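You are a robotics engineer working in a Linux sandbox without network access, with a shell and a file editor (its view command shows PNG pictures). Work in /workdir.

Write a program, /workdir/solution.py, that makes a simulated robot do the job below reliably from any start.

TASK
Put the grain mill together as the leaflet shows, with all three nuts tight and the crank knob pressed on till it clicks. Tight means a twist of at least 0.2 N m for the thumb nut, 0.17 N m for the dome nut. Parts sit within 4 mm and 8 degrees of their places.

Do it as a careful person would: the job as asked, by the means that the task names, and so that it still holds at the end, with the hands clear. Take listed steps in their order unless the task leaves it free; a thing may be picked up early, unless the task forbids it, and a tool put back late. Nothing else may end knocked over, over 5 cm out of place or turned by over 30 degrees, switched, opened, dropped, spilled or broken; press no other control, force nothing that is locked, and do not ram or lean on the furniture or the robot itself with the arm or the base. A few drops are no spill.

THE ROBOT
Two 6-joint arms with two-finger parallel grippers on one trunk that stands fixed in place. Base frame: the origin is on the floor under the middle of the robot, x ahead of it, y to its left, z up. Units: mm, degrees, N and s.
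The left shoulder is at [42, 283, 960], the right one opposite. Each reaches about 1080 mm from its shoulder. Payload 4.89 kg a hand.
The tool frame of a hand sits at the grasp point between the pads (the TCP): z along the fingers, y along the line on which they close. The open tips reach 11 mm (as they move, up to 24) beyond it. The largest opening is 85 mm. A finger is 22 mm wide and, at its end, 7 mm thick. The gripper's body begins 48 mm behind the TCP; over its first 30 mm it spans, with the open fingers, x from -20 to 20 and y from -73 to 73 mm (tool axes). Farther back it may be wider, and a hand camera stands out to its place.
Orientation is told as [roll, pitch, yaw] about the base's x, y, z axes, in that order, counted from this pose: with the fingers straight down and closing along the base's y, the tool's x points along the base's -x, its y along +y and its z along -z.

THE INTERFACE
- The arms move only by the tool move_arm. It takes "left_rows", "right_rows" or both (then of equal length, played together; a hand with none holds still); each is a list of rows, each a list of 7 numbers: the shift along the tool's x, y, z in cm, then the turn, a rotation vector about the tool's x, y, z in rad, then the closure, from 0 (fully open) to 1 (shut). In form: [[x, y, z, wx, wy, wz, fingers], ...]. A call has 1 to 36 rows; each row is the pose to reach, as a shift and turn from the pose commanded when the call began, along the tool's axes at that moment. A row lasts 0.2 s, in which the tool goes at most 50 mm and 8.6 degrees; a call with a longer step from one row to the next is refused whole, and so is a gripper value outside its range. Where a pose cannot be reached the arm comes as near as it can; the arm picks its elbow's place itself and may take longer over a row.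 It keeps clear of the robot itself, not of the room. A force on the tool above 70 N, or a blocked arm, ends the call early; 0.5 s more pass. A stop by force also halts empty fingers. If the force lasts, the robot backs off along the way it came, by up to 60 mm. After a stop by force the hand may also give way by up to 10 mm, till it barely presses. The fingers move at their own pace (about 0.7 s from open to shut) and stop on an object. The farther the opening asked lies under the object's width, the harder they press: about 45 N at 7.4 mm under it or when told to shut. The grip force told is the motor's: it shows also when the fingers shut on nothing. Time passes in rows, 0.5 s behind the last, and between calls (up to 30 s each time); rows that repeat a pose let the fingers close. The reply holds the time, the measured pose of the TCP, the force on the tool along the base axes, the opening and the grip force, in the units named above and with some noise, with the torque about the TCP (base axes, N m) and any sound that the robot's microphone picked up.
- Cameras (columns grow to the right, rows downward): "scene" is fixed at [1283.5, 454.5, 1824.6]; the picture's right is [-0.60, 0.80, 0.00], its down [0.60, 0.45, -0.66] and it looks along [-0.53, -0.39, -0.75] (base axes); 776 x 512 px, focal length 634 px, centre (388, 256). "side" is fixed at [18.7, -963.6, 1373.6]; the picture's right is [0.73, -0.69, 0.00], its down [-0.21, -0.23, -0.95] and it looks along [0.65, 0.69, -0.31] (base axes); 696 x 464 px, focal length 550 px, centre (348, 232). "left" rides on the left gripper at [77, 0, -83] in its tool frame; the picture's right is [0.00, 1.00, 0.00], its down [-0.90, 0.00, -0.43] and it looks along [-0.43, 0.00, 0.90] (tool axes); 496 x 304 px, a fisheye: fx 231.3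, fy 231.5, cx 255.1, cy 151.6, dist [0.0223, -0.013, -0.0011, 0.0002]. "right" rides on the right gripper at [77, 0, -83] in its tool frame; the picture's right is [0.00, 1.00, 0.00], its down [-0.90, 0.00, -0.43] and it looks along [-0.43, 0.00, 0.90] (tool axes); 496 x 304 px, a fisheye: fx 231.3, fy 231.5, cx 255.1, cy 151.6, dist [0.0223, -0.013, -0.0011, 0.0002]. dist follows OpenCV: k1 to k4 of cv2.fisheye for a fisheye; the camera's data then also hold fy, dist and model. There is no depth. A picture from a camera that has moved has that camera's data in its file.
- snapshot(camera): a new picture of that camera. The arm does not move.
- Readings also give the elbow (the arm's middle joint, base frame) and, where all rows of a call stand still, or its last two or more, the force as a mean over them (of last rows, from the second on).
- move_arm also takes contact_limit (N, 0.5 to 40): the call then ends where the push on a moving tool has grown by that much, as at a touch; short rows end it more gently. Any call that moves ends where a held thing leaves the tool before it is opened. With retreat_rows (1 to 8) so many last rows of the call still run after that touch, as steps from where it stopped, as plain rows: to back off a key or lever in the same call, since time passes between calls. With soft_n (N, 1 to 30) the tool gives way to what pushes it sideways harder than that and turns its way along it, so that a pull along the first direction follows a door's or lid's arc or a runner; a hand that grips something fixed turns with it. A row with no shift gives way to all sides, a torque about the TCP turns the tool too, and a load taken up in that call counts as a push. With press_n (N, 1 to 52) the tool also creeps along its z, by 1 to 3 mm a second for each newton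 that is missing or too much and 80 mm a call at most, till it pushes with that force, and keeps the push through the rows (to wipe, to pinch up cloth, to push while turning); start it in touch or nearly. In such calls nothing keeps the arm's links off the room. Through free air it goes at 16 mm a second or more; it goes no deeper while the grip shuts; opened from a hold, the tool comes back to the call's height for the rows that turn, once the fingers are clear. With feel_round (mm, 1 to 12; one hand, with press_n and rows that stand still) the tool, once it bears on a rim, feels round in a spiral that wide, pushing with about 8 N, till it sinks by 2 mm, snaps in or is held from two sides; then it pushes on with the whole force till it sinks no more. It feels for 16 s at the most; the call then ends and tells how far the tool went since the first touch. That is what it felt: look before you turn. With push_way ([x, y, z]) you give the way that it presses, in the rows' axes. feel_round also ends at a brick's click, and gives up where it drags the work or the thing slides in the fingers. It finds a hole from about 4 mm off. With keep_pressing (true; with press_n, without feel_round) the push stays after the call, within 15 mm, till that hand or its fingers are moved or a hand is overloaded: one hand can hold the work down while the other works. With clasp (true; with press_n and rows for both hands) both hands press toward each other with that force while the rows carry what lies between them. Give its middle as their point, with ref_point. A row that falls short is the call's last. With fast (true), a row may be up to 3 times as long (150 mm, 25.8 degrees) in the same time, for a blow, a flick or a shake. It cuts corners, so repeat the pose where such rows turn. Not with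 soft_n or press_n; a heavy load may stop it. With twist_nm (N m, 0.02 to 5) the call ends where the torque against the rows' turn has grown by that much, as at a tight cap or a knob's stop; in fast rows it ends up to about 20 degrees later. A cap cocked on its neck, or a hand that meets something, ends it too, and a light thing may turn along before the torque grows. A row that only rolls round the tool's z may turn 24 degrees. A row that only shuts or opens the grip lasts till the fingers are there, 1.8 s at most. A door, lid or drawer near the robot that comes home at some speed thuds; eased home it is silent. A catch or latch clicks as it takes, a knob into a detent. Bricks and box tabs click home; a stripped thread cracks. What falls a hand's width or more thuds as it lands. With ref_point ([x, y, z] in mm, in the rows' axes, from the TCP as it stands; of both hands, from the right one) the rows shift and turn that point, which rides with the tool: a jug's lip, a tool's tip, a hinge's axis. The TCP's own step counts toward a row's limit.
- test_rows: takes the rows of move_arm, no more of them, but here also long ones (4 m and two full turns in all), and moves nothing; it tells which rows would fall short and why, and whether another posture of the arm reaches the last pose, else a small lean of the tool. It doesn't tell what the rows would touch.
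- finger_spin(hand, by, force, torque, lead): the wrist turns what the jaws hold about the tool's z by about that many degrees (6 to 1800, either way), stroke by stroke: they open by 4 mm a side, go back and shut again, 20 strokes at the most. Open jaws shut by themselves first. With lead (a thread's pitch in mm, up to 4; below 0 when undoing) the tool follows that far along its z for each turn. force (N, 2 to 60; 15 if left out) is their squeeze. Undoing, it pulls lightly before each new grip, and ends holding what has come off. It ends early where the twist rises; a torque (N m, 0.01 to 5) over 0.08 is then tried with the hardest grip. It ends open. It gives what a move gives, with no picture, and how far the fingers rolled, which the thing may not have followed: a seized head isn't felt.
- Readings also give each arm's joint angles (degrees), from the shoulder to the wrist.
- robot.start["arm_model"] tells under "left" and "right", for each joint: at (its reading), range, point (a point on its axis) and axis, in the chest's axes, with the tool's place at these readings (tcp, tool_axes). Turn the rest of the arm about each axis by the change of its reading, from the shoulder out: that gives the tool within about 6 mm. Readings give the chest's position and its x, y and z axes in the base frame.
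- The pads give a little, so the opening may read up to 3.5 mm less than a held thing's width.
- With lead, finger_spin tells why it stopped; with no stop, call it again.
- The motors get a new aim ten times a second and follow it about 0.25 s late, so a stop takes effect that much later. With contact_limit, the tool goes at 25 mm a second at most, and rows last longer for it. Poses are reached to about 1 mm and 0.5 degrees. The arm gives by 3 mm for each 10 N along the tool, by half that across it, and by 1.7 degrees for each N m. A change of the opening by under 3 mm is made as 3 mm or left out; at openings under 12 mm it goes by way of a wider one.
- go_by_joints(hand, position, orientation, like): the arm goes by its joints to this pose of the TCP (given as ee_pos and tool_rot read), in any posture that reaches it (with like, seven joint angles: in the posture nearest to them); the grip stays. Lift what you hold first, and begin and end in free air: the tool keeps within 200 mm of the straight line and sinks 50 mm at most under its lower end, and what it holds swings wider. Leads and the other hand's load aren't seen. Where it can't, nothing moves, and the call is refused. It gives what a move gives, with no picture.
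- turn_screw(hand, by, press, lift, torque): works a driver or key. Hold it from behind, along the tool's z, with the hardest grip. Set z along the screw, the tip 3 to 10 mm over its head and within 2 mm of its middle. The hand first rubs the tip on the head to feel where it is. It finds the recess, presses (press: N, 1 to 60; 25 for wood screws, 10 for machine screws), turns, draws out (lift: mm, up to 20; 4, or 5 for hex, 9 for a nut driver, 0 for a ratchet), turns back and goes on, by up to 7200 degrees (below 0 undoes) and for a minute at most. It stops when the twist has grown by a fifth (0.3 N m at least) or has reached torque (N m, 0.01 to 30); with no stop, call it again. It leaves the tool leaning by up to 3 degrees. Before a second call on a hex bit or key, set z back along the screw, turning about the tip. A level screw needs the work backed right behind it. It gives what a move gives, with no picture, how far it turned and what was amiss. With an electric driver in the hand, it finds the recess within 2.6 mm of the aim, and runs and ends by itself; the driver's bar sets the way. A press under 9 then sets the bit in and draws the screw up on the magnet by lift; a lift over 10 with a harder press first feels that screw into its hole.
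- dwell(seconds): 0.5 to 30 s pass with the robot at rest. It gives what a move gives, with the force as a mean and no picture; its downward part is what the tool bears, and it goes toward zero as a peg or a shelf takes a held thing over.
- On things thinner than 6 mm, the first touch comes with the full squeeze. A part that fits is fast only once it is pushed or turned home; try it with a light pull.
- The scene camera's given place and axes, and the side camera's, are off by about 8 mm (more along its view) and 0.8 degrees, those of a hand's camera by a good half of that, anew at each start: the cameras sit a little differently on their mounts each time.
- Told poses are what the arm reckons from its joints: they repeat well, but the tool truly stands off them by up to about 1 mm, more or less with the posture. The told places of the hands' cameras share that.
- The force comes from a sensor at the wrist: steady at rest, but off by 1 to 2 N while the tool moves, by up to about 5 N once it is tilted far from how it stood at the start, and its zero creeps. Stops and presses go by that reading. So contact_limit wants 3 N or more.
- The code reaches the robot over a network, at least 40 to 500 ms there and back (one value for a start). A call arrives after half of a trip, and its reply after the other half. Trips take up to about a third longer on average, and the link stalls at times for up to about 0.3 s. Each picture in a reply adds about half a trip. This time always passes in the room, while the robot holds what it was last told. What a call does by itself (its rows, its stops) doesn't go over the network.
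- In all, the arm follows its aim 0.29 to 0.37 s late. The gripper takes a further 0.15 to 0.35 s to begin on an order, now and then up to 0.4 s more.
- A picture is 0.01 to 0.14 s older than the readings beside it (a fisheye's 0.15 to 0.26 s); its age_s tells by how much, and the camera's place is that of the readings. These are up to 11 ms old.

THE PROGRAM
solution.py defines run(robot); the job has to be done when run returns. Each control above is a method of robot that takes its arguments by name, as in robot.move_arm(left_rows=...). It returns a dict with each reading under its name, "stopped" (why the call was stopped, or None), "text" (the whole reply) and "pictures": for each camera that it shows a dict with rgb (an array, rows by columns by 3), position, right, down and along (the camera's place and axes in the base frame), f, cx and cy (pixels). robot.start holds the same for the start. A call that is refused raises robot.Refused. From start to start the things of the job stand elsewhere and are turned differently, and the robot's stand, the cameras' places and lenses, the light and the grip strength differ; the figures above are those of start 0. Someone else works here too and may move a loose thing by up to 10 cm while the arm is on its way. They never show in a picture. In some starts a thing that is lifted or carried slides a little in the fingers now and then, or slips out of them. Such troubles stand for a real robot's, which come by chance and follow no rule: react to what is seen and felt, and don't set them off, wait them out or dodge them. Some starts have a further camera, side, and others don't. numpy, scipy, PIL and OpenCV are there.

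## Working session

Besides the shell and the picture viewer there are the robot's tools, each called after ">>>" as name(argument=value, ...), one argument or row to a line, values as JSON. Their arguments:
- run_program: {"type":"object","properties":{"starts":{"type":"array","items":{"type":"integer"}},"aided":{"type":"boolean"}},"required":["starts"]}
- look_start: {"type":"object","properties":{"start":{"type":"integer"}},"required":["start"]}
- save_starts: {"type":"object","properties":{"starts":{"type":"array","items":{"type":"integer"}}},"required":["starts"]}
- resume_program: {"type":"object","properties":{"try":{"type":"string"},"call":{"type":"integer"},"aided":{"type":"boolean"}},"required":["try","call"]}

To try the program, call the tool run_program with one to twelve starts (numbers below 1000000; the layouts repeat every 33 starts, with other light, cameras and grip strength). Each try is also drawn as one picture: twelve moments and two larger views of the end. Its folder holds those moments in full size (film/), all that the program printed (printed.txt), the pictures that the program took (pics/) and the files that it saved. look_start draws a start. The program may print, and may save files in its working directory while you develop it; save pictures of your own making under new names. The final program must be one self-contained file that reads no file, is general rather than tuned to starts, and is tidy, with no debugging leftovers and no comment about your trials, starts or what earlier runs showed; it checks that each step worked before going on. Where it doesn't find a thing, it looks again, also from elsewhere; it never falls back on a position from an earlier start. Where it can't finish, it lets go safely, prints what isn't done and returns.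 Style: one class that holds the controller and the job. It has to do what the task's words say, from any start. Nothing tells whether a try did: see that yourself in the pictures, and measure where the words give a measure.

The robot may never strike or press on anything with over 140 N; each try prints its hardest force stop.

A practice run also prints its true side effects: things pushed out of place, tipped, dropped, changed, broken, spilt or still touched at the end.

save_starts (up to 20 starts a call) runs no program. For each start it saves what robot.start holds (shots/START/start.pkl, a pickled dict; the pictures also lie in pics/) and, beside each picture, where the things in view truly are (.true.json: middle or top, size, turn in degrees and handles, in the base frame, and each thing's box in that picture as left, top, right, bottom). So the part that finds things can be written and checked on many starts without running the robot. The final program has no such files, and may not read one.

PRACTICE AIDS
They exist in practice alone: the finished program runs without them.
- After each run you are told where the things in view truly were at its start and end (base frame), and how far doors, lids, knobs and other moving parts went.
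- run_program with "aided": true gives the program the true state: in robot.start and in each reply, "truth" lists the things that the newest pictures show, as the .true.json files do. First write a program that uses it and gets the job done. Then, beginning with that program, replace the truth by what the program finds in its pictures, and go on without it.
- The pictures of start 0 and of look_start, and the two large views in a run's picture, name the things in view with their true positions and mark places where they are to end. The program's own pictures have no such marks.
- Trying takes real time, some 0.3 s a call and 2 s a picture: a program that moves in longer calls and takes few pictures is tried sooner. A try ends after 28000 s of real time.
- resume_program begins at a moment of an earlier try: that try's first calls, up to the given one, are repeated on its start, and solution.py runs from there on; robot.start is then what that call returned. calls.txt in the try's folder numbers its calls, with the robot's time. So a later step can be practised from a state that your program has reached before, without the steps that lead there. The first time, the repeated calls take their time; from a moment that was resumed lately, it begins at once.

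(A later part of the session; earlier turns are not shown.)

```bash
cd /workdir && cat src/b_parts.py && cat src/y_force.py && cat src/x_dev.py
```

```text
# ---------------------------------------------------------------- the parts
# A part's frame has its origin under its middle, z up as it sits in the mill.

def side_grips(width, floors, leans, rim=-9, walls=(0,), shift=0.0, along=(0,), yaws=(0,), cost=0):
    """Grips across a part, or on its wall, with the pads' lowest corner at one of the floors.

    What stands round the seat reaches up to rim, so from a lower grip the part has to drop home.
    A shift toward the hand keeps the pads off the ground where the part lies on its side."""
    grips = []
    for (rank, floor), lean, wall, x, yaw in product(enumerate(floors), leans, walls, along, yaws):
        matrix = rot_z(yaw) @ rot_y(lean) @ DOWN
        focus = rot_z(yaw) @ vec(shift * np.sign(lean), wall, floor + 11 * (abs(matrix[2, 0]) + abs(matrix[2, 2])))
        grips.append(Record(pose=(focus + rot_z(yaws[0])[:, 0] * x - matrix[:, 2] * (tip_reach(width) - 11), matrix), width=width,
                            drop=max(rim + 1.5 - floor, 0), cost=cost + abs(lean) / 15 + 2 * rank + shift / 2))
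    return grips


def lying_grips(width, length):
    """More grips on a round part that lies on its side or stands on its head: on its two ends, or across it from its foot."""
    matrices = [np.column_stack([(0, side, 0), (0, 0, side), (1, 0, 0)]) for side in (1.0, -1.0)]
    ends = [Record(pose=(vec(width / 4 - tip_reach(length), 0, length / 2), matrix), width=length, drop=0, cost=3)
            for matrix in matrices]
    return (ends + side_grips(width, [max(length - 27, length / 2 - 15)], (110, 125, -110, -125), shift=width / 5, cost=-5)
            + side_grips(width, [length - 31.5], (135, -135, 150, -150), -99, shift=16 - width / 2, cost=-9))


def round_kind(radius, height, width, grips, hollow=0, play=14, reversible=False, spare_grips=()):
    size = min(radius / 2, 6)
    rings = [circle(radius - size, z, int(radius / size * 3)) for z in (size, height - size)]
    balls = np.column_stack([np.vstack(rings), np.full(2 * len(rings[0]), size * 1.2)])
    spins = np.arange(0.0, 360, 15)
    return Record(width=width, play=play, grips=grips, spins=spins, fits=spins, misfits=0, balls=balls, height=height,
                  spare_grips=[*lying_grips(width, height), *spare_grips] if radius < 20 else [],
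                  solids=[box((0, 0, 0), (0, 0, height), radius, hollow)], round=True, reversible=reversible)


def box(low, high, radius=0, hollow=0):
    low, high = vec(*low), vec(*high)
    return Record(centre=(low + high) / 2, half=(high - low) / 2, radius=radius, hollow=hollow)


def boxy_kind(solids, width, grips, spins, play=14, fits=None, spare_grips=()):
    balls = []
    for solid in solids:
        axes = [np.linspace(-half, half, int(half / 10) + 2) if half else [0] for half in solid.half]
        points = np.stack(np.meshgrid(*axes), -1).reshape(-1, 3)
        balls += [(*(solid.centre + point), solid.radius + 1) for point in points]
    fits = vec(*fits or spins)
    return Record(width=width, play=play, grips=grips, spins=vec(*spins), fits=fits, misfits=25 * (fits % 90 > 0),
                  balls=np.array(balls), spare_grips=spare_grips, solids=solids, round=False, reversible=False,
                  height=max(solid.centre[2] + solid.half[2] for solid in solids))


def part_blocks(kind, pose):
    blocks = []
    for solid in kind.solids:
        centre, axis = carried(pose, solid.centre[None])[0], pose[1][:, 2]
        top = centre[2] + abs(pose[1][2]) @ solid.half + solid.radius * np.linalg.norm(axis[:2])
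        along = pose[1][:, 0] if solid.half[0] else axis
        yaw = np.degrees(np.arctan2(along[1], along[0]))
        half = abs(rot_z(-yaw) @ pose[1])[:2] @ solid.half
        if solid.radius and abs(axis[2]) < 0.5:
            blocks.append(block(centre, top, half + vec(abs(axis[2]), 1) * solid.radius, yaw))
        else:
            blocks.append(block(centre, top, half, yaw, solid.radius, solid.hollow))
    return blocks


POST = 62.0
POST_GRIP = 172.0
PIN = 90.0
SQUARE = (0, 90, 180, 270)
LEANS = (0, -15, 15, -25, 30, 45, 60)
STEEP = (45, -45, 60, 35, 75, 90)
KINDS = {
    "body": boxy_kind([box((-72, -72, 0), (72, 72, 75), 3)] + [box((x, 0, 75), (x, 0, 197), 4) for x in (-POST, POST)],
                      8, [], [0]),
    "bed stone": round_kind(35, 20, 70, side_grips(70, [4, 9], LEANS), play=15),
    "spring": round_kind(12, 20, 23, side_grips(23, [10], LEANS, 20) + side_grips(23, [6], STEEP, 20, shift=5.5),
                         reversible=True),
    "runner stone": round_kind(35, 22, 70, side_grips(70, [4, 9], LEANS), play=15),
    "spindle": boxy_kind([box((0, 0, -15), (0, 0, 177), 5.5)], 10, side_grips(10, [128], (0, -30, 30, -45, 45, 60))
                         + [grip for lean, shift in ((90, 7), (75, 9.5), (60, 11)) for sign in (-1, 1)
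                            for grip in side_grips(10, [85, 110, 128, 62], [sign * lean], shift=shift, cost=18 - lean / 4)],
                         SQUARE, play=24, fits=range(0, 360, 15)),
    "feed cone": round_kind(15, 22, 30, side_grips(30, [2], (-20, -25, -30, 30, 45, 60)) + side_grips(30, [1], STEEP, shift=3)),
    "casing": round_kind(50, 50, 10, side_grips(10, [41], (-45, -30, 30, 45, 60), 42, (-45, 45)), 40, play=14),
    "hopper": round_kind(54, 57, 5, side_grips(5, [44.5], (-45, -30, -20, 20, 30, 45), walls=(-53, 53)), 50, play=12),
    "bridge": boxy_kind([box((-62, 0, 0), (62, 0, 10), 13)], 26,
                        side_grips(26, [1.5], (0, -15, 15), along=(-31, 31), yaws=(0, 180))
                        + side_grips(26, [-2, 1], (-45, -30, 30, 45), along=(-15, 0, 15), yaws=(0, 180)), (0, 180)),
    "thumb nut": round_kind(13, 15, 25.5, side_grips(25.5, [3, 0], LEANS) + side_grips(25.5, [0], STEEP, shift=4.5)),
    "bushing": round_kind(12, 19, 23, side_grips(23, [9], LEANS, 9) + side_grips(23, [4.5], STEEP, 9, shift=5.5)),
    "collar": round_kind(10, 20, 19.5, side_grips(19.5, [4, 9], LEANS) + side_grips(19.5, [2], STEEP, shift=7),
                         reversible=True),
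    "crank": boxy_kind([box((0, 0, 0), (PIN, 0, 8), 11), box((PIN, 0, 8), (PIN, 0, 30), 4)], 22,
                       side_grips(22, [-1.5, 1], (0, -15, 15, -30, 30, -45, 45), along=(30, 45), yaws=(0, 180))
                       + side_grips(22, [0], (0, -30, 30), along=(23, 62), yaws=(0, 180), cost=4), (0,), fits=SQUARE,
                       spare_grips=side_grips(8, [11], (0, -25, 25), along=(PIN,), yaws=SQUARE)),
    "dome nut": round_kind(12, 21, 23.5, side_grips(23.5, [3, 0], LEANS) + side_grips(23.5, [-1], STEEP, shift=5.5)),
    "knob": round_kind(15, 47, 30, side_grips(30, [23], LEANS) + side_grips(30, [20], STEEP, shift=3),
                       spare_grips=side_grips(21, [-2], (90, -90), shift=7, cost=-3)),
    "tray": boxy_kind([box((-48, -46.5, 0), (48, 76.5, 4)), box((-56, -56.5, 0), (56, -46.5, 46)),
                       *[box((x, -44, 0), (x, 74, 40), 2.5) for x in (-45.5, 45.5)],
                       *[box((-45.5, y, 0), (45.5, y, 40), 2.5) for y in (-44, 74)], box((0, -69, 0), (0, -60, 31), 8)], 5,
                      side_grips(5, [11], (0, -15, 15, -30, 30), walls=(-45.6, 45.6), along=(-12,), yaws=(90, -90)),
                      (0,), play=20),
}
PART_KINDS = {name: name for name in KINDS if name != "thumb nut"}
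PART_KINDS.update({"first thumb nut": "thumb nut", "second thumb nut": "thumb nut"})

# What else stands there: its place from the small board's middle, and the room that it takes up.
FIXTURES = {
    "small board": Record(place=vec(0, 0, 0), solids=[
        box((-88, -103, 0), (88, 103, 8), 12), box((-25, -38, 0), (-25, -38, 20), 4),
        box((-43, 27, 0), (-39, 102, 18), 3), box((32, 27, 0), (36, 102, 18), 3)]),
    "long board": Record(place=vec(10, 570, 0), solids=[
        box((-88, -218, 0), (88, 218, 8), 12), box((45, -70, 0), (75, -40, 38))]),
    "scale": Record(place=vec(140, 5, 0), solids=[
        box((13, -69, 0), (200, 69, 21), 15), box((24, -53, 0), (24, -53, 30), 12),
        box((6, 415, 0), (260, 900, 48)), box((35, 260, 0), (260, 900, 150))]),
    "sponge": Record(place=vec(180, 185, 0), solids=[box((-48, -33, 0), (48, 33, 34))]),
    "leaflet": Record(place=vec(12, -121, 0), solids=[
        box((back - 4, -432, 0), (200, 5, 1.54 * back + 16)) for back in range(0, 170, 10)]),
}


def step(name, on, seat, gates, mouth=None, around=40, keyed=False, rise=None, slop=(3.2, 3.2, 3.2)):
    """A step of the leaflet: the part goes to a seat on another, through narrow places at these heights over it.

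    It comes in from rise over the seat, which is measured by what shows around its mouth.
    A keyed part has a square at its last narrow place. Slop tells how far from its seat the part may be seen."""
    return Record(name=name, on=on, seat=placed(*seat), gates=vec(*gates), around=around, keyed=keyed, slop=slop,
                  mouth=vec(*mouth or (0, 0, KINDS[on].height)), rise=rise or max(gates) + 8)


ON_THREAD = (3.2, 3.2, 6.4)
STEPS = {each.name: each for each in [
    step("bed stone", "body", (0, 0, 75), (8,), (0, 0, 75), 110),
    step("spring", "bed stone", (0, 0, 0), (20,)),
    step("runner stone", "body", (0, 0, 95), (8,), (0, 0, 75), 110),
    step("spindle", "runner stone", (0, 0, -37), (59, 18), keyed=True, rise=100),
    step("feed cone", "spindle", (0, 0, 59), (118, 104, 96)),
    step("casing", "body", (0, 0, 75), (42,), (0, 0, 75), 110, rise=170),
    step("hopper", "casing", (0, 0, 43), (18, 7), around=55, rise=127),
    step("bridge", "body", (0, 0, 175), (60, 22, 6), around=75),
    step("first thumb nut", "body", (POST, 0, 192.5), (4.5,), (POST, 0, 197), slop=ON_THREAD),
    step("second thumb nut", "body", (-POST, 0, 192.5), (4.5,), (-POST, 0, 197), slop=ON_THREAD),
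    step("bushing", "spindle", (0, 0, 118), (59, 45, 37, 9)),
    step("collar", "spindle", (0, 0, 137), (40, 26, 18)),
    step("crank", "spindle", (0, 0, 157), (20, 6), keyed=True),
    step("dome nut", "spindle", (0, 0, 171.3), (5.7,), slop=ON_THREAD),
    step("knob", "crank", (PIN, 0, 10), (20,), (PIN, 0, 30), slop=(9, 9, 4.5)),
    step("tray", "body", (0, -84, 11.4), (0,), (0, -75, 40), 90),
]}

# A nut's pitch, its height when down, the twist that it needs and the one that it gets, a shift that its thread
# does not give way to, and the opening and height at which fingertips bear on its top.
THUMB_THREAD = Record(pitch=1.25, home=185, tight=0.2, twist=0.25, shake=2.5, opening=11, bearing=15)
THREADS = {"first thumb nut": THUMB_THREAD, "second thumb nut": THUMB_THREAD,
           "dome nut": Record(pitch=1.0, home=223, tight=0.17, twist=0.22, shake=4, opening=0, bearing=21)}
TRAY_HOME = -27.0
class Force(Dev):
    todo={}
    def aim_at_seat(s,hand,step):
        if not s.todo.get(step.name): return super().aim_at_seat(hand,step)
        s.todo[step.name]-=1; hold=s.held[hand]; part=hold.part
        over=s.holding_at(hand,compose(s.seat_of(step),placed(yaw=s.best_spin(hand,step))),step.rise)
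        P,Mx=s.paced({hand:s.route(hand,over)},0)[hand]
        shift,matrix=compose(inverse(s.aim[hand]),(P[:10],Mx[:10])); k=int(s.rng.integers(*s.rows))
        f=[1.0]*k+[closure_for(hold.width+5)]*3+[1.0]*9
        n=min(k+4,len(shift)); rows=np.column_stack([shift/10,np.radians(turn_of(matrix)),f[:len(shift)]])[:n]
        s.held[hand]=None; s.command('move_arm',**{hand+'_rows':rows.tolist()}); s.held[hand]=hold; s.lose(hand)
        s.note('DROP',part.name,'row',k,'from',r1(hold.origin[0],0),'lost at',r1(part.lost_at,0)); raise Trouble('forced drop')
    def save(s):
        keep={k:s.__dict__.pop(k) for k in('rng','todo','until') if k in s.__dict__}; super().save(); s.__dict__.update(keep)
def run(robot):
    j=Force(robot); j.rng=np.random.default_rng(int(abs(robot.start['left_ee_pos'][0]*1000+robot.start['right_ee_pos'][1]*77)))
    j.until=8; j.rows=1,4; j.todo={'spindle':1}
    try: j.run()
    finally: j.dump()


# ======================= DEV ONLY =======================
import pickle, time, os, traceback
TRUTH_NAMES = {'mill body':'body','mill spring':'spring','mill spindle':'spindle','stone casing':'casing','grain hopper':'hopper','mill bridge':'bridge','bronze bushing':'bushing','nylon collar':'collar','mill crank':'crank','flour tray':'tray','crank knob':'knob'}
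def r1(v,d=1): return np.round(np.asarray(v,float),d).tolist()
class Dev(MillJob):
    calls=0; out=None; trace=[]; metas=[]; seen={}; piece=0; saved=0; depth=0
    def __init__(self, robot, closure=None):
        if 'left_ee_pos' not in robot.start or robot.start.get('time_s',1)>0:
            st=dict(robot.dwell(seconds=.5)); st['pictures']={h:robot.snapshot(camera=h)['pictures'][h] for h in SIDE}; self.calls=3
            class Proxy:
                start=st
                def __getattr__(s,k): return getattr(real,k)
            real,robot=robot,Proxy()
        super().__init__(robot); self.closure.update(closure or {})
    def note(self,*a):
        if Dev.out is None: Dev.out=open('log.txt','w')
        print(f"#{self.calls} t{self.state['time_s']:.0f}",*a,file=Dev.out,flush=True)
    def command(self, control, **a):
        try:
            return super().command(control, **a)
        except self.robot.Refused as e:
            self.note('REFUSED',e); raise
        finally:
            self.calls+=1; s=self.state
            self.trace.append((self.calls,control,a,{k:v for k,v in s.items() if k not in('pictures','truth')}))
            hs=[h for h in SIDE if h+'_rows' in a]; opts={k:v for k,v in a.items() if 'rows' not in k and k!='push_way'}
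            ex=self.extra()
            if opts or s['stopped'] or ex:
                for h in hs:
                    where=seen_from(self.body.pose,self.held_pose(h)[0] if self.held[h] else self.pose(h)[0]) if self.body.pose else self.pose(h)[0]
                    self.note('    ',h[0],opts,r1(where),'F',r1(s[h+'_force']),'Mz',s[h+'_moment'][2],'op',s[h+'_opening'],s[h+'_grasp_force'],'q',round(s[h+'_joint angles'][-1]),(s['stopped'] or '').split(';')[0].replace('stopped in row','STOP').replace(' hand): the force on the tool changed by as much as was asked',')')[:90],ex)
    def extra(self):
        return ' | '.join(l for l in self.state['text'].split('\n') if l.strip() and 'stops so far' not in l and not any(l.startswith(k) for k in('time','left','right','chest','stopped')))[:200]
    def truth(self, r):
        out={}
        for t in r['truth'] if isinstance(r['truth'],list) else r['truth']['things']:
            n=TRUTH_NAMES.get(t['name'],t['name'])
            if n=='thumb nut': n='second thumb nut' if 'first thumb nut' in out else 'first thumb nut'
            out[n]=t
        return out
    def snapshot(self, hand):
        r=self.robot.snapshot(camera=hand); self.calls+=1; picture=r['pictures'][hand]
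        v=new_view(picture, compose(told_eye(picture), inverse(self.told_mount[hand])), self.opening(hand))
        T=self.truth(r) if r.get('truth') else {}; self.seen.update(T); v.call=self.calls; h=self.held[hand]
        self.metas.append(dict(call=self.calls,hand=hand,lens=v.lens,tool=v.tool,opening=v.opening,truth=T,mount=self.mount.get(hand),piece=self.piece,
                               held=h and (h.part.name,h.pose),poses={n:(p.pose,p.seat) for n,p in self.parts.items()}))
        return v
    def err(self,name,pose):
        ts=[t for n,t in self.seen.items() if PART_KINDS.get(n)==PART_KINDS[name]]
        if not ts or pose is None: return ''
        c=point_of(pose,self.parts[name].shape.centre); t=min(ts,key=lambda t:np.linalg.norm(vec(*t['centre'])-c))
        return f"err {r1(c-t['centre'])} tilt {slant(pose[1]):.0f}/{t['tilt']} yaw {yaw_of(pose[1]):.0f}/{t['yaw']:.0f}"
    def gauge(self, hold, view, mount):
        old=hold.gripped; super().gauge(hold,view,mount); c=hold.part.shape.centre
        self.note('  gauge' if hold.gripped is old else '  gauge SLID',r1(point_of(hold.pose,c)-point_of(old,c)),r1(turn_of(hold.pose[1]@old[1].T)),f'{hold.score:.2f}',self.err(hold.part.name,compose(view.tool,hold.pose)))
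    def confirm(self, part, hand):
        ok=super().confirm(part,hand)
        self.note(' confirm',part.name,ok,len(part.views),f'{match_score(part.shape,part.pose,sights_of(part.views)):.2f}',self.err(part.name,part.pose)); return ok
    def hunt(self, part, attempt):
        super().hunt(part,attempt); self.note(' HUNT',part.name,attempt,self.err(part.name,part.pose))
    def reach_for(self, part, planner):
        p=super().reach_for(part,planner)
        self.note(' plan',planner.__name__,*(p and (p.hand,f'{p.score:.1f} cost {p.grip.cost:.1f} play {p.play} tilt {slant(compose(p.start,p.grip.pose)[1]@DOWN):.0f} drop {p.grip.drop}',self.err(part.name,part.pose)) or ['NONE'])); return p
    def hang_mill(self,pose):
        a=dict(self.aim); t=time.process_time(); super().hang_mill(pose)
        self.note('  hang',[r1(self.aim[h][0]-a[h][0]) for h in SIDE],f'{time.process_time()-t:.0f}s',self.err('body',pose))
    def is_caught(self,hand,shake):
        r=super().is_caught(hand,shake); a,b=[t[3] for t in self.trace[-3:-1]]
        self.note('  caught',r,r1(np.linalg.norm(vec(*a[hand+'_ee_pos'])-b[hand+'_ee_pos'])),'of',2*shake,'dF',r1(vec(*a[hand+'_force'])-b[hand+'_force'])); return r
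    def press_tight(self,hand,nut):
        r=super().press_tight(hand,nut); self.note('  felt',nut.name,round(r,2)); return r
    def still_there(self,plan):
        r=super().still_there(plan)
        if not r: self.note('  NOT THERE')
        return r
    def measure(self, part, views, slack, focus=None, spread=3, start=None):
        f=super().measure(part,views,slack,focus,spread,start)
        if spread==3 and (start is None or part is self.body or slack[0]==2.5):
            d=compose(inverse(part.pose),f.pose); self.note('  meas',part.name,'focus' if focus else '',len(views),f'{f.score:.2f}',r1(d[0]),r1(turn_of(d[1])),self.err(part.name,f.pose))
        return f
    def measure_spin(self, part, *a):
        super().measure_spin(part,*a); self.note(' spin',part.name,round(yaw_of(part.seat[1]),1),self.err(part.name,part.pose))
    def take_stock(self):
        super().take_stock()
        for n,p in self.parts.items(): self.note(' stock',n,p.pose is not None and r1(p.pose[0],0),self.err(n,p.pose))
    def come_clear(self):
        self.note('!!!! CLEAR',traceback.format_exc(limit=0).strip()[-150:]); super().come_clear()
    def attempt(self, action, *a):
        super().attempt(action,*a); self.piece+=1; self.save(); self.dump()
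    def save(self):
        d={k:v for k,v in self.__dict__.items() if k not in('robot','state','parts','body','held')}
        d['poses']={n:(p.pose,p.seat) for n,p in self.parts.items()}
        pickle.dump(d,open(f'state_{self.piece}.pkl','wb')); self.note('   saved',self.piece,'at call',self.calls)
    def load(self, run, piece):
        import glob
        d=pickle.load(open(glob.glob(f'/workdir/runs/{run}*')[0]+f'/state_{piece}.pkl','rb'))
        for n,(pose,seat) in d.pop('poses').items(): self.parts[n].pose,self.parts[n].seat=pose,seat
        self.__dict__.update(d); self.skip=piece
    skip=0; until=99
    def pieces(self): return super().pieces()[self.skip:self.until]
    def dump(self):
        pickle.dump(self.metas,open('metas.pkl','wb')); pickle.dump(self.trace,open('trace.pkl','wb'))
```

```bash
cd /workdir && cat src/h_job.py
```

```text
    # ------------------------------------------------------------ nuts

    def upright_hand(self, point):
        return max(SIDE, key=lambda hand: reach_margin(hand, (point + 50 * UP, DOWN)))

    def hover_over(self, hand, part, opening, roll):
        """Brings an upright hand over a round part of the mill; gives the middle of the part's foot."""
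        self.closure[hand] = closure_for(opening)
        self.travel({hand: upright(hand, part.pose[0] + (part.kind.height + 12) * UP, part.kind.width, roll)}, rest=3)
        views = [self.look(hand)]
        self.measure_mill(views)
        return np.append(self.measure(part, views, FIRM).pose[0][:2], part.pose[0][2])

    def straighten_spindle(self):
        """Pinches the spindle's tip from two ways, which brings it over the mill's middle if it leans."""
        tip = point_of(self.body.pose, (0, 0, 227))
        hand = self.upright_hand(tip)
        self.park(OTHER[hand])
        self.closure[hand] = closure_for(44)
        self.travel({hand: upright(hand, tip, 6, -45)})
        for angle in (90, 0):
            self.set_jaws([hand], 0)
            self.set_jaws([hand], 44)
            self.roll(hand, angle, 22)

    def come_onto(self, hand, nut, roll=-155):
        """Sets the open fingers round a nut."""
        foot = self.hover_over(hand, nut, nut.kind.width + 9, roll)
        grip = upright(hand, foot + 4 * UP, nut.kind.width, roll)
        self.glide({hand: (np.append(grip[0][:2], self.aim[hand][0][2]), grip[1])}, 10)
        self.glide({hand: grip}, 4, contact_limit=8)
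        if self.miss(hand, grip) > 4:
            raise Trouble(f"the fingers did not get round the {nut.name}")

    def stroke(self, hand, nut, angle, step, twist):
        """Takes a new grip on a nut and turns it; tells whether the twist was reached."""
        wide = closure_for(nut.kind.width + 9)
        back = -155 - self.wrist(hand)
        rows = [[0, 0, 0, 0, 0, np.radians(each), wide] for each in np.linspace(0, back, int(abs(back) / 23) + 2)]
        self.closure[hand] = 1.0
        self.command("move_arm", **{hand + "_rows": rows + [rows[-1], rows[-1][:6] + [1.0]]})
        self.track_aim(hand)
        if abs(self.opening(hand) - nut.kind.width) > 3.5:
            raise Trouble(f"the {nut.name} is not between the fingers")
        thread, start = THREADS[nut.name], self.wrist(hand)
        stopped = self.roll(hand, angle, step, thread.pitch, twist_nm=twist)
        height = nut.seat[0][2] - thread.pitch * (self.wrist(hand) - start) / 360
        self.seat(nut, placed(*nut.seat[0][:2], max(height, thread.home)))
        return "torque" in (stopped or "")

    def run_down(self, hand, nut):
        """Spins a nut down its thread till it bears."""
        thread = THREADS[nut.name]
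        for _ in range(int(360 / 315 * (nut.seat[0][2] - thread.home) / thread.pitch) + 4):
            if self.stroke(hand, nut, 315, 22, 0.16) and nut.seat[0][2] < thread.home + 1.5:
                break
        self.seat(nut, placed(*nut.seat[0][:2], thread.home))

    def touch_top(self, hand, top, opening):
        """Brings the fingertips from straight above onto a point; tells how high over it they touch."""
        self.set_jaws([hand], opening)
        self.glide({hand: (top + (tip_reach(opening) + 7) * UP, self.aim[hand][1])}, 10)
        if not self.shift(hand, -13 * UP, 1.3, contact_limit=4):
            raise Trouble("the fingertips touched nothing")
        return self.pose(hand)[0][2] - tip_reach(opening) - top[2]

    def press_tight(self, hand, nut):
        """Turns a nut on a little with the fingertips pressing on its top; gives the greatest twist felt."""
        thread, felt = THREADS[nut.name], 0
        top = np.append(self.aim[hand][0][:2], nut.pose[0][2] + thread.bearing)
        self.set_jaws([hand], nut.kind.width + 9)
        self.glide({hand: (top + 38 * UP, self.aim[hand][1])}, 8)
        self.roll(hand, -20 - self.wrist(hand), 22)
        self.command("dwell", seconds=0.5)
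        idle = self.state[hand + "_moment"][2]
        self.touch_top(hand, top, thread.opening)
        self.press(hand, 50, 6, keep_pressing=True)
        for _ in range(4):
            if felt < thread.twist:
                self.roll(hand, 9, 2.5, press_n=50, keep_pressing=True)
                felt = max(felt, self.state[hand + "_moment"][2] - idle)
        self.shift(hand, 20 * UP, 6)
        self.track_aim(hand)
        return felt

    def tighten(self, hand, nut):
        """Twists a nut tight from above, as a grip on its sides slips too early."""
        thread, felt = THREADS[nut.name], 0
        for _ in range(4):
            felt = max(felt, self.press_tight(hand, nut))
            if felt > thread.twist:
                return
        if felt < thread.tight:
            raise Trouble(f"the {nut.name} is not tight")

    def screw_on(self, name, tighten):
        """Runs a thumb nut down, and tightens it if that is asked."""
        nut = self.parts[name]
        hand = self.upright_hand(nut.pose[0])
        self.park(OTHER[hand])
        self.come_onto(hand, nut)
        self.run_down(hand, nut)
        if tighten:
            self.tighten(hand, nut)
        self.let_go(hand)

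    def block_crank(self, hand):
        """Puts shut fingers into the crank's way, so that the spindle cannot turn along; gives where it will rest."""
        bearings = SIDE[hand] * 110 + np.arange(-45.0, 46, 5)
        matrices = rot_z(bearings) @ rot_y(45) @ rot_z(180) @ DOWN
        poses = self.body.pose[0] + apply(rot_z(bearings), vec(86, 0, 203)) - tip_reach(0) * matrices[:, :, 2], matrices
        free = abs(wrap(bearings - yaw_of(self.parts["crank"].pose[1]))) > 30
        score = self.rate(hand, poses, (0,), self.blocks(), 40, free) - abs(bearings - SIDE[hand] * 110) / 30
        if score.max() == -np.inf:
            raise Trouble("the crank cannot be held")
        self.closure[hand] = 1.0
        self.travel({hand: (poses[0][score.argmax()], matrices[score.argmax()])})
        return bearings[score.argmax()] + 17

    def turn_crank_to(self, yaw):
        """Counts the crank, and the knob if it is on, as pointing so in the mill's frame."""
        crank, knob = self.parts["crank"], self.parts["knob"]
        self.seat(crank, placed(*crank.seat[0], yaw))
        if knob.seat is not None:
            self.seat(knob, compose(crank.seat, placed(PIN, 0, 8)))

    def find_crank(self):
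        crank, nut = self.parts["crank"], self.parts["dome nut"]
        views = self.inspect(self.nearest_hand(nut.pose[0]), [nut.pose[0]] * 2, 190, without=["dome nut"])
        self.measure_mill(views)
        self.measure_spin(crank, views, range(0, 360, 6))
        self.turn_crank_to(yaw_of(crank.seat[1]))

    def screw_on_dome_nut(self):
        nut = self.parts["dome nut"]
        hand = self.upright_hand(nut.pose[0])
        self.find_crank()
        self.park(hand)
        rest = self.block_crank(OTHER[hand])
        self.come_onto(hand, nut)
        self.run_down(hand, nut)
        self.tighten(hand, nut)
        self.let_go(hand)
        self.turn_crank_to(rest - yaw_of(self.body.pose[1]))
        self.park(OTHER[hand])
        self.find_crank()

    # ------------------------------------------------------------ crank, knob and tray

    def press_knob(self):
        """Presses the knob onto its pin till it clicks."""
        knob = self.parts["knob"]
        hand = self.upright_hand(knob.pose[0])
        self.park(OTHER[hand])
        top = self.hover_over(hand, knob, 40, 0) + knob.kind.height * UP
        height = self.touch_top(hand, top, 0)
        clicked = False
        for force in (28, 42):
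            if not clicked:
                self.press(hand, force, 10)
                clicked = "heard" in self.state["text"]
        self.shift(hand, 14 * UP, 8)
        self.track_aim(hand)
        if not clicked and min(height, self.touch_top(hand, top, 0)) > -1.3:
            raise Trouble("the knob did not click")
        self.seat(knob, compose(self.parts["crank"].seat, placed(PIN, 0, 8)))
        self.closure[hand] = closure_for(40)

    def set_crank(self):
        """Turns the crank by its nut till it points as the leaflet shows."""
        nut = self.parts["dome nut"]
        for left in (4, 3, 2, 1, 0):
            self.find_crank()
            off = yaw_of(self.parts["crank"].seat[1])
            if abs(off) < (3.5 if left else 7):
                return
            if left:
                hand = self.upright_hand(nut.pose[0])
                self.park(OTHER[hand])
                self.come_onto(hand, nut, -off / 2)
                self.set_jaws([hand], 0)
                self.roll(hand, off, 8)
                self.let_go(hand)
                self.turn_crank_to(0)
                self.shift(hand, 50 * UP)
        self.undone.append("the crank does not point as in the leaflet")

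    def slide_tray_in(self):
        """Takes the tray by a wall and slides it into the body, that wall's corner first, as far as the fingers allow."""
        tray = self.parts["tray"]
        self.look_at(self.body)
        hand = self.pick(tray)
        side = np.sign(inverse(self.held[hand].pose)[0][0])
        corner = side * 48, 76.8, 0

        def holding(across, depth, up, yaw):
            """The tool pose with that corner so far outward and inward from its place at the body's face."""
            place = compose(self.body.pose, placed(side * (48 + across), depth - 75, 12 + up, side * yaw))
            return self.holding_at(hand, compose(place, inverse(placed(*corner))))

        def move(across, depth, up, yaw, pace, **options):
            """Goes there; tells how deep in the corner is then."""
            self.glide({hand: holding(across, depth, up, yaw)}, pace, **options)
            return seen_from(self.body.pose, point_of(self.held_pose(hand), corner))[1] + 75

        for _ in range(3):
            self.travel({hand: holding(-6, -16, 0, 9)}, rest=3)
            self.look(hand)
            for up in (0, 2.5, -2.5, 5, -5, 7.5):
                move(-6, -7, up, 9, 8)
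                if move(-6, 10, up, 9, 1.5, contact_limit=5) < 6:
                    continue
                move(2, 10, up, 9, 3, contact_limit=6)
                move(2, 22, up, 4, 1.5, contact_limit=6)
                if any(move(0, 66, up / 2, 0, 2.5, contact_limit=limit) > least for limit, least in ((6, 55), (6, 45), (8, 32))):
                    self.release(hand)
                    self.seat(tray, placed(0, seen_from(self.body.pose, tray.pose[0])[1], 10))
                    return
                move(0, 8, up, 7, 4)
            move(-6, -16, 0, 9, 8)
        raise Trouble("the tray does not go into the body")

    def measure_tray(self):
        """Tells by sight how far the tray stands out of its home."""
        tray = self.parts["tray"]
        found = self.measure(tray, self.look_at(tray), (2, 6, 2, 4, 4, 3), spread=5)
        if found.score < 0.2:
            tray.seat, tray.pose, tray.lost_at = None, None, tray.pose[0]
            raise Trouble("the tray is not in the body")
        self.seat(tray, placed(0, min(seen_from(self.body.pose, found.pose[0])[1], TRAY_HOME), 10))
        return TRAY_HOME - tray.seat[0][1]

    def push_tray_home(self):
        """Pushes the tray in by its knob with shut fingertips, till it stops."""
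        tray, inward = self.parts["tray"], self.body.pose[1][:, 1]
        matrices = np.array([self.body.pose[1] @ rot_z(-90) @ rot_y(45) @ rot_z(spin) @ DOWN for spin in (0, 180)])
        poses = point_of(tray.pose, (0, -105, 13)) - tip_reach(0) * matrices[:, :, 2], matrices
        scores = {hand: self.rate(hand, poses, (0,), self.blocks(), 40) - np.linalg.norm(self.aim[hand][0] - poses[0][0]) / 200
                  for hand in SIDE}
        hand = max(SIDE, key=lambda hand: scores[hand].max())
        self.park(OTHER[hand])
        self.closure[hand] = 1.0
        start = poses[0][scores[hand].argmax()], matrices[scores[hand].argmax()]
        self.travel({hand: start})
        home = start[0] + (19.7 + TRAY_HOME - tray.seat[0][1]) * inward
        self.glide({hand: (home - 9 * inward, start[1])}, 4, contact_limit=6)
        for limit in (6, 8, 8):
            stopped = self.glide({hand: (home + 7 * inward, start[1])}, 1.3, contact_limit=limit)
            short = (home - self.pose(hand)[0]) @ inward
            if short < 2.5:
                break
        self.shift(hand, -25 * inward, 10)
        self.seat(tray, placed(0, TRAY_HOME - max(short, 0), 10))
        self.closure[hand] = closure_for(40)
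        if short > 2.5 or not stopped:
            raise Trouble("the tray did not come home")

    # ------------------------------------------------------------ the job

    def attempt(self, action, *arguments):
        """Does a piece of the job, starting it afresh when something goes wrong."""
        deadline = self.state["time_s"] + 900
        for left in range(5, -1, -1):
            try:
                if self.mill_lost:
                    self.find_mill_again()
                return action(*arguments)
            except (Trouble, self.robot.Refused) as trouble:
                print(trouble)
                self.come_clear()
                if not left or self.state["time_s"] > deadline:
                    raise Trouble(str(trouble)) from trouble

    def come_clear(self):
        for hand in SIDE:
            for _ in range(2):
                try:
                    self.let_go(hand)
                    self.park(hand)
                    break
                except (Trouble, self.robot.Refused) as trouble:
                    print(trouble)

    def mount_part(self, name):
        """Puts a part in, unless it is in already, and checks that it sits."""
        part = self.parts[name]
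        if part.seat is None:
            self.put_in(name)
        if name == "crank":
            self.seat(part, (part.seat[0], rot_z(yaw_of(part.seat[1])) @ rot_y(6)))
        views, seen = self.check_seat(part)
        if name == "runner stone":
            self.measure_spin(part, views, range(0, 90, 9), (vec(0, 0, 22), 9))
        if name == "knob":
            self.seat(part, placed(*seen_from(self.body.pose, seen[0])[:2], part.seat[0][2]))

    def mount_bridge(self):
        if self.parts["bridge"].seat is None:
            self.straighten_spindle()
        self.mount_part("bridge")

    def mount_thumb_nut(self, name, tighten):
        self.mount_part(name)
        self.screw_on(name, tighten)
        self.check_seat(self.parts[name])

    def mount_dome_nut(self):
        self.mount_part("dome nut")
        self.screw_on_dome_nut()
        self.check_seat(self.parts["dome nut"])

    def mount_knob(self):
        over = point_of(self.parts["crank"].pose, (PIN, 0, 92)), DOWN
        if max(reach_margin(hand, over) for hand in SIDE) < 8:
            self.set_crank()
        self.mount_part("knob")
        self.press_knob()

    def mount_tray(self):
        if self.parts["tray"].seat is None:
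            self.slide_tray_in()
        self.measure_tray()
        self.push_tray_home()
        if self.measure_tray() > 3.5:
            raise Trouble("the tray is not home")

    def pieces(self):
        """The job in the leaflet's order: what each piece does, and how."""
        def mount(*names):
            return [(f"fit the {name}", self.mount_part, name) for name in names]

        return [("find the parts", self.take_stock), ("find the body's opening", self.find_front),
                ("set the body right", self.site_mill),
                *mount("bed stone", "spring", "runner stone", "spindle", "feed cone", "casing", "hopper"),
                ("fit the bridge", self.mount_bridge),
                ("run the first thumb nut down", self.mount_thumb_nut, "first thumb nut", False),
                ("tighten the second thumb nut", self.mount_thumb_nut, "second thumb nut", True),
                ("tighten the first thumb nut", self.mount_thumb_nut, "first thumb nut", True),
                *mount("bushing", "collar", "crank"),
                ("tighten the dome nut", self.mount_dome_nut), ("press the knob on", self.mount_knob),
                ("set the crank", self.set_crank), ("slide the tray in", self.mount_tray),
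                ("check the crank", self.set_crank)]

    def run(self):
        pieces = self.pieces()
        try:
            while pieces:
                self.attempt(*pieces[0][1:])
                pieces.pop(0)
        except Trouble:
            self.undone += [piece[0] for piece in pieces]
        self.come_clear()
        print("Not done: " + "; ".join(self.undone) if self.undone else "The mill is put together.")
```

```bash
cd /workdir && cat src/f_look.py
```

```text
    # ------------------------------------------------------------ looking

    def snapshot(self, hand):
        picture = self.robot.snapshot(camera=hand)["pictures"][hand]
        return new_view(picture, compose(told_eye(picture), inverse(self.told_mount[hand])), self.opening(hand))

    def look(self, hand):
        """Takes a view; what the hand holds is measured in it and then left out of it."""
        view, hold = develop(self.snapshot(hand), self.mount[hand]), self.held[hand]
        self.idle_force[hand] = self.force(hand)[2]
        if hold:
            self.gauge(hold, view, self.mount[hand])
            blank_out(view.clear, view, hold.part.shape, compose(view.tool, hold.pose))
            tips = seen_from(hold.pose, vec(-11, 0, 0, 11, 0, 0).reshape(2, 3) + tip_reach(hold.width) * UP)
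            loose = hold.part.kind.height - tips[:, 2].min() < 3.5 or hold.by_wall and hold.score < 0.18
            if loose and len(hold.part.misses) < 3:
                hold.part.misses.append(compose(hold.origin, inverse(hold.pose))[1])
                raise Trouble(f"the {hold.part.name} has slid in the fingers")
        return view

    def gauge(self, hold, view, mount):
        """Measures how a part lies in the fingers: as it was gripped, unless it has clearly slid, swung or drooped.

        One view tells little about distance, so the fits stay close to what they start from."""
        shape, sights, down = hold.part.shape, [(view, mount)], -view.tool[1][2]
        pads, sag = vec(0, 0, tip_reach(hold.width) - 11), unit(down * [1, 0, 1])
        hinge = unit(np.cross(point_of(hold.gripped, shape.centre) * [0, 1, 0], down) + 1e-9)
        changes = (product((0, 3, 6, 10), (0, -5, 5, -11, 11), (0, 2.5, 5, 7.5, 10)) if hold.by_wall
                   else product((0, 2, 4, 6, 8.5, 11, 14), (0, -7, 7, -14, 14, -22, 22), (0,)))
        fits, edges = [], edges_in_view(shape, hold.gripped, sights) + 1
        for slide, swing, droop in changes:
            start = compose((pads + slide * sag, turn(droop * hinge) @ rot_y(swing)), raised(hold.gripped, -pads[2]))
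            pose = fit(shape, start, sights, SNUG)
            likely = (1 - (slide + abs(swing)) / 100) * min(1.15 * edges_in_view(shape, pose, sights) / edges, 1)
            fits.append(Record(pose=pose, score=likely * edge_score(shape, pose, sights)))
        best = max(fits, key=lambda found: found.score)
        if best.score > (max(1.2 * fits[0].score, 0.22) if hold.by_wall else max(1.45 * fits[0].score, 0.32)):
            hold.gripped = best.pose
        else:
            best = fits[0]
        hold.pose, hold.score = best.pose, best.score

    def view_pose(self, hand, target, distance, earlier=(), without=(), toward=None):
        """A free pose near the present one that shows the target from a side not seen earlier, or from a given one."""
        spins, leans, extra = [a.ravel() for a in np.meshgrid(np.arange(-180, 180, 15), (0, -20, 20, -35), (0, 40, 90, 150))]
        matrices = rot_z(spins) @ rot_y(leans) @ DOWN
        sights = matrices @ SIGHT
        eyes = target - (distance + extra[:, None]) * sights
        poses = eyes - matrices @ EYE[0], matrices
        centres, radii = hand_balls(hand, poses, self.tool_balls(hand))
        reach = np.minimum(reach_margin(hand, poses), reach_margin(hand, raised(poses, 30)))
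        free = (reach > 5) & (lift_needed(self.blocks(), centres, radii + 16) <= 0)
        line = target - sights[:, None] * np.arange(30, 200, 8)[:, None]
        screened = (gaps(self.blocks(without), line, 6) < 0).sum(1) > 1
        rolls = arm_posture(hand, poses).roll - self.wrist(hand)
        cost = extra / 20 + abs(leans) / 15 + abs(rolls) / 45 + 8 * screened + np.maximum(40 - reach, 0) / 20
        for view in earlier:
            cost += np.maximum(35 - angle_between(sights, target - view.eye[0]), 0) / 4
        if toward is not None:
            cost += angle_between(sights, toward) / 2
        for k in np.argsort(cost + 1000 * ~free)[:40]:
            if free[k] and self.route(hand, (poses[0][k], matrices[k])):
                return poses[0][k], matrices[k]
        return None

    def inspect(self, hand, targets, distance, earlier=(), **options):
        """Takes a view of each target, every one from another side."""
        views = []
        self.park(OTHER[hand])
        for target in targets:
            pose = self.view_pose(hand, target, distance, [*earlier, *views][-3:], **options)
            if pose is not None:
                self.travel({hand: pose}, rest=3)
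                views.append(self.look(hand))
        return views

    # ------------------------------------------------------------ finding things

    def scene(self, without=()):
        """What these loose things may rest on, what may hide them, and where there is no room for them.

        One that has fallen may lie on anything."""
        def blocks_of(names):
            return [each for name in names if name not in without and self.parts[name].pose is not None
                    for each in part_blocks(self.parts[name].kind, self.parts[name].pose)]

        mats, rests, others = [COUNTER_BLOCK], [], []
        for name, pose in self.fixtures.items():
            blocks = part_blocks(FIXTURES[name], pose)
            if "board" in name:
                mats, rests = mats + blocks[:1], rests + blocks[1:]
            else:
                others += blocks
        known = [COUNTER_BLOCK] + blocks_of(self.parts)
        if any(part.lost_at is not None for part in self.parts.values() if part.name in without):
            return Record(ground=mats, shelves=np.reshape(rests + blocks_of(("body", *BIG_PARTS, *LONG_PARTS)), (-1, 8)),
                          screens=known, taken=known + others)
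        return Record(ground=mats + rests, shelves=np.empty((0, 8)), screens=known, taken=known)

    def find(self, name, spots, views):
        """The pose of the one thing of this name round the spots."""
        fits = search(LOOKS[name], spots, views, self.scene([name]))
        if not fits or fits[0].score < 0.15:
            raise Trouble(f"the {name} was not found")
        return fits[0].pose

    def identify(self, names, zone, views, strictness=1.0):
        """Finds loose parts in a zone, the surest first, as each one found makes the rest easier."""
        for least in (0.42, 0.32, 0)[-len(names):]:
            missing = [self.parts[name] for name in names if self.parts[name].pose is None]
            if not missing:
                return
            scene, fits = self.scene([part.name for part in missing]), {}
            for part in missing:
                if id(part.look) not in fits:
                    found = search(part.look, part.was_at + sweep(part.look, zone, views, scene, 5), views, scene)
                    fits[id(part.look)] = [each for each in found if gaps(scene.taken, each.centre, 0) > 1]
            for name, found in assign({part.name: fits[id(part.look)] for part in missing}).items():
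                part = self.parts[name]
                if found.score > max(least, strictness * part.look.least):
                    part.pose = found.pose
                    account_for(views, part.shape, part.pose)

    def survey(self):
        """Flies both cameras over the work place, which also shows how they sit on the hands."""
        taken = {hand: [] for hand in SIDE}
        for stop in SURVEY:
            goals = {hand: (vec(x, y, SURVEY_HEIGHT), rot_z(yaw) @ DOWN) for hand, (x, y, yaw) in stop.items()}
            if self.mount:
                self.travel(goals, rest=3)
            else:
                self.glide(goals, 42, rest=3)
            for hand in SIDE:
                taken[hand].append(self.snapshot(hand))
        self.mount = self.mount or {hand: calibrate(taken[hand]) for hand in SIDE}
        return [develop(view, self.mount[hand]) for hand in SIDE for view in taken[hand]]

    def take_stock(self):
        """Finds the body, the boards, what stands round them, and the parts."""
        views = self.survey()
        self.body.pose = self.find("body", sweep(LOOKS["body"], WORK_PLACE, views, self.scene(), 3), views)
        beside = self.body.pose[0][:2] + [[-80, -310], [80, -150]]
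        board = self.find("small board", sweep(LOOKS["small board"], beside, views, self.scene(), 3), views)
        for name, fixture in FIXTURES.items():
            self.fixtures[name] = self.find(name, [board[0] + fixture.place + SHAPES[name].centre], views)
        self.parts["spindle"].pose = self.spindle_in_block(views)
        self.sort_out(views)

    def spindle_in_block(self, views):
        board = self.fixtures["long board"]
        return self.find("spindle", [point_of(board, (60, -55, 96))], views)[0], board[1]

    def sort_out(self, views):
        """Finds the parts whose places are not known, on and round the two boards."""
        small, long = self.fixtures["small board"], self.fixtures["long board"]
        self.discount(views)
        self.identify(BIG_PARTS, long[0][:2] + [[-130, -280], [130, 300]], views)
        zone = small[0][:2] + [[-130, -190], [150, 170]]
        self.identify(LONG_PARTS, zone, views)
        if any(self.parts[name].pose is None for name in LONG_PARTS + SMALL_PARTS):
            near = self.inspect("right", carried(small, vec(-60, 10, 18, -60, -70, 18, 80, -70, 18, 80, 10, 18).reshape(4, 3)), 190)
            self.discount(near)
            self.identify(LONG_PARTS + SMALL_PARTS, zone, views + near)

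    def discount(self, views, paints=PAINTS):
        """Leaves what is known out of the search in these views; of the larger parts, only what has these paints."""
        for view in views:
            view.vacant = view.clear.copy()
        for name in ("sponge", "leaflet"):
            account_for(views, SHAPES[name], self.fixtures[name])
        for part in self.parts.values():
            if part.pose is not None:
                account_for(views, part.shape, part.pose, PAINTS if part.name in SMALL_PARTS else paints)

    def hunt(self, part, attempt):
        """Looks for a part that is not where it was: round its last place and the mill's foot, then everywhere."""
        part.pose, part.look = None, FALLEN_LOOKS.get(part.name, part.look)
        if part.lost_at is not None and attempt < 2:
            ring = np.append(part.lost_at[:2], MAT + 15) + circle(60 + 60 * attempt, 0, 4 + 2 * attempt)
            outward = (ring - self.body.pose[0]) * [1, 1, 0]
            ring += unit(outward) * np.maximum(135 - np.linalg.norm(outward, axis=1, keepdims=True), 0)
            views = self.inspect(nearer_hand(part.lost_at), ring, 240 + 30 * attempt, part.views)
            zone = np.array([ring.min(0) - 85, ring.max(0) + 85])[:, :2]
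        else:
            for name in BIG_PARTS + LONG_PARTS + SMALL_PARTS:
                if self.parts[name].seat is None:
                    self.parts[name].pose = None
            views, zone = self.survey(), self.fixtures["small board"][0][:2] + [[-130, -280], [300, 950]]
            self.sort_out(views)
        self.discount(views, paints_like(part.shape))
        self.identify([part.name], zone, views, 0.8)

    def confirm(self, part, hand):
        """Measures a loose part from two sides, or four if in doubt how it lies; tells whether it is where it was."""
        centre, scene, views = point_of(part.pose, part.shape.centre), self.scene([part.name]), []
        for _ in range(2):
            views += self.inspect(hand, [centre] * 2, 125 + 0.8 * part.shape.size, views or part.views, without=[part.name])
            fits = search(part.look, [centre], views, scene, part.look.reach + 8, 30 if part.shape.size < 50 else 6)
            if not fits or fits[0].score < 0.7 * part.look.least:
                break
            if not in_doubt(fits, part.kind.reversible) and not part.look.shifts:
                break
        part.views = views
        if not fits or fits[0].score < part.look.least:
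            return False
        for other in self.parts.values():
            kinds = {PART_KINDS[part.name], PART_KINDS[other.name]}
            alike = kinds in LOOKALIKES or len(kinds) == 2 and fits[0].score < 0.3 and {part.name, other.name} <= set(SMALL_PARTS)
            if alike and other.seat is None and self.mixed_up(part, fits[0], other):
                return False
        part.pose = self.keyed(part, fits[0].pose)
        return True

    def mixed_up(self, part, found, other):
        """Whether what was found for a part is rather another one that looks alike; if so, the two trade places."""
        rival = search(other.look, [found.centre], part.views, self.scene([part.name]))[0]
        if rival.score < 1.3 * found.score:
            return False
        if other.pose is not None:
            spot, scene = point_of(other.pose, other.shape.centre), self.scene([other.name])
            views = self.inspect(nearer_hand(spot), [spot] * 2, 125 + 0.8 * other.shape.size, without=[other.name])
            mine, theirs = (max([0.2] + [fit.score for fit in search(each.look, [spot], views, scene)]) for each in (part, other))
            if rival.score * mine < found.score * theirs:
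                return False
            part.pose = other.pose
        other.pose = rival.pose
        return True

    def keyed(self, part, pose):
        """The spindle's squares are too small to see; they lie as the block holds them, or flat."""
        if part.name != "spindle":
            return pose
        return levelled(pose) if slant(pose[1]) > 20 else (pose[0], self.fixtures["long board"][1])

    def locate(self, part, hand=None):
        """Makes sure of a loose part's pose, searching for it where it has gone."""
        if part.pose is not None:
            if self.confirm(part, hand or nearer_hand(part.pose[0])):
                return
            part.lost_at = part.pose[0]
        for attempt in range(3):
            self.hunt(part, attempt)
            if part.pose is not None and self.confirm(part, nearer_hand(part.pose[0])):
                return
        part.pose = None
        raise Trouble(f"the {part.name} was not found")

    # ------------------------------------------------------------ measuring the mill

    def set_mill(self, pose):
        self.body.pose = pose
        for part in self.parts.values():
            if part.seat is not None:
                part.pose = compose(pose, part.seat)

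    def in_mill(self, part, pose, focus=None):
        """The shape of a part at a pose, with the rest of the mill round it."""
        return amid(part.shape, [(other.shape, compose(inverse(pose), other.pose)) for other in self.parts.values()
                                 if other is not part and (other is self.body or other.seat is not None)], focus)

    def measure(self, part, views, slack, focus=None, spread=3, start=None):
        """Fits a part of the mill among the others; gives its pose and how well it shows there."""
        start = start or part.pose
        shape, sights = self.in_mill(part, part.pose if part is self.body else start, focus), sights_of(views)
        pose = fit(shape, start, sights, slack, spreads=(spread, 2.5, 2, 1.5, 1, 1))
        return Record(pose=pose, score=edge_score(shape, pose, sights))

    def measure_mill(self, views, shifts=((0, 0),), reach=18, spin=10):
        """Fits the mill where it was; where that is not borne out, scans for it so far round places shifted so."""
        def worth(found):
            return found.score * min(edges_in_view(shape, found.pose, sights) / 80, 1)

        shape, sights = self.in_mill(self.body, self.body.pose), sights_of(views)
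        last = placed(*self.body.pose[0][:2], COUNTER, yaw_of(self.body.pose[1]))
        if edges_in_view(shape, last, sights) < 40 and not self.mill_lost:
            return
        found = self.measure(self.body, views, (1.5, 1.5, 0.02, 0.01, 0.01, 1), start=last)
        if views and found.score < 0.62:
            turns = last[1] @ yaws(5, spin + 1, -spin)
            hits = [hit for shift in shifts for hit in scan(shape, last[0] + (*shift, 0), turns, [COUNTER], sights, reach)[:3]]
            starts = [last] + [pose for _, pose in sorted(hits, key=lambda hit: -hit[0])[:4]]
            other = max((self.measure(self.body, views, (4, 4, 0.02, 0.01, 0.01, 3), None, spread, start)
                         for start in starts for spread in (3, 6)), key=worth)
            found = other if worth(other) > max(1.22 * found.score, 0.36) else found
        self.mill_lost = found.score < 0.27
        if self.mill_lost:
            raise Trouble("the mill is not where it was")
        self.set_mill(found.pose)

    def find_mill_again(self):
        last = self.body.pose[0]
        views = self.inspect(nearer_hand(last), last + circle(60, 75, 3), 330)
        self.measure_mill(views, list(product((-80, 0, 80), repeat=2)), 42, 40)

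    def measure_seat(self, step, views):
        """The pose of a step's seat, going by what shows round its mouth, and how well that shows."""
        self.measure_mill(views)
        if step.on == "crank":
            self.measure_spin(self.parts["crank"], views, range(-12, 13, 6))
        found = self.measure(self.parts[step.on], views, FIRM, (step.mouth, step.around))
        return Record(pose=compose(found.pose, step.seat), score=found.score)

    def measure_spin(self, part, views, spins, focus=None):
        """Finds how a part is turned about the spindle, trying these turns from how it was."""
        fits = [self.measure(part, views, (1, 1, 0.5, 0.3, 0.3, 5), focus, 4, compose(part.pose, placed(yaw=spin)))
                for spin in spins]
        best = max(fits, key=lambda found: found.score * (0.3 + paint_score(part.shape, found.pose, sights_of(views))))
        self.seat(part, placed(*part.seat[0], yaw_of(self.body.pose[1].T @ best.pose[1])))

    def seat(self, part, seat):
        """Counts a part as sitting so in the mill's frame."""
        part.seat, part.pose = seat, compose(self.body.pose, seat)

    def look_at(self, part, count=2, earlier=()):
        """Views of a part of the mill, with the mill measured anew."""
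        top = point_of(part.pose, part.shape.centre * [1, 1, 2])
        views = self.inspect(self.nearest_hand(top), [top] * count, 115 + 0.6 * part.shape.size, earlier, without=[part.name])
        self.measure_mill(views)
        return views

    def nearest_hand(self, point):
        return min(SIDE, key=lambda hand: np.linalg.norm(self.aim[hand][0] - point))

    def check_seat(self, part):
        """Makes sure by sight that a part sits in its seat; gives the views and the pose seen in them."""
        views = []
        for again in (False, True):
            views += self.look_at(part, earlier=views)
            fits = [self.measure(part, views, (2.5, 2.5, 2.5, 4, 4, 3), start=raised(part.pose, lift))
                    for lift in ((0, 4, 8, 14, 21) if again else (0,))]
            found = max(fits, key=lambda found: found.score)
            shift, matrix = compose(inverse(part.pose), found.pose)
            if found.score > 0.3 and np.linalg.norm(shift / STEPS[part.name].slop) < 1 and slant(matrix) < 7:
                return views, found.pose
        part.seat, part.perched = None, found.score > 0.3
        part.pose, part.lost_at = found.pose if part.perched else None, part.pose[0]
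        raise Trouble(f"the {part.name} is not in its seat")

    def find_front(self):
        """The body looks the same from both sides when seen from above, so its faces are looked at."""
        sides = sorted((compose(self.body.pose, placed(yaw=yaw)) for yaw in (0, 180)), key=lambda pose: -pose[1][:, 1] @ (1, 0.3, 0))
        for count, pose in enumerate(sides * 2):
            face = point_of(pose, (0, -75, 45))
            views = self.inspect(nearer_hand(face - 100 * pose[1][:, 1]), [face], 230, toward=pose[1][:, 1] - UP)
            if views and angle_between(-pose[1][:, 1], views[0].eye[0] - face) < 58:
                self.set_mill(pose)
                self.measure_mill(views)
                signs = front_signs(views[0], self.body.pose)
                if signs and (signs[0] == signs[1] or count > 1):
                    self.set_mill(compose(self.body.pose, placed(yaw=0 if signs[0] else 180)))
                    return
        raise Trouble("the body's opening was not seen")
```

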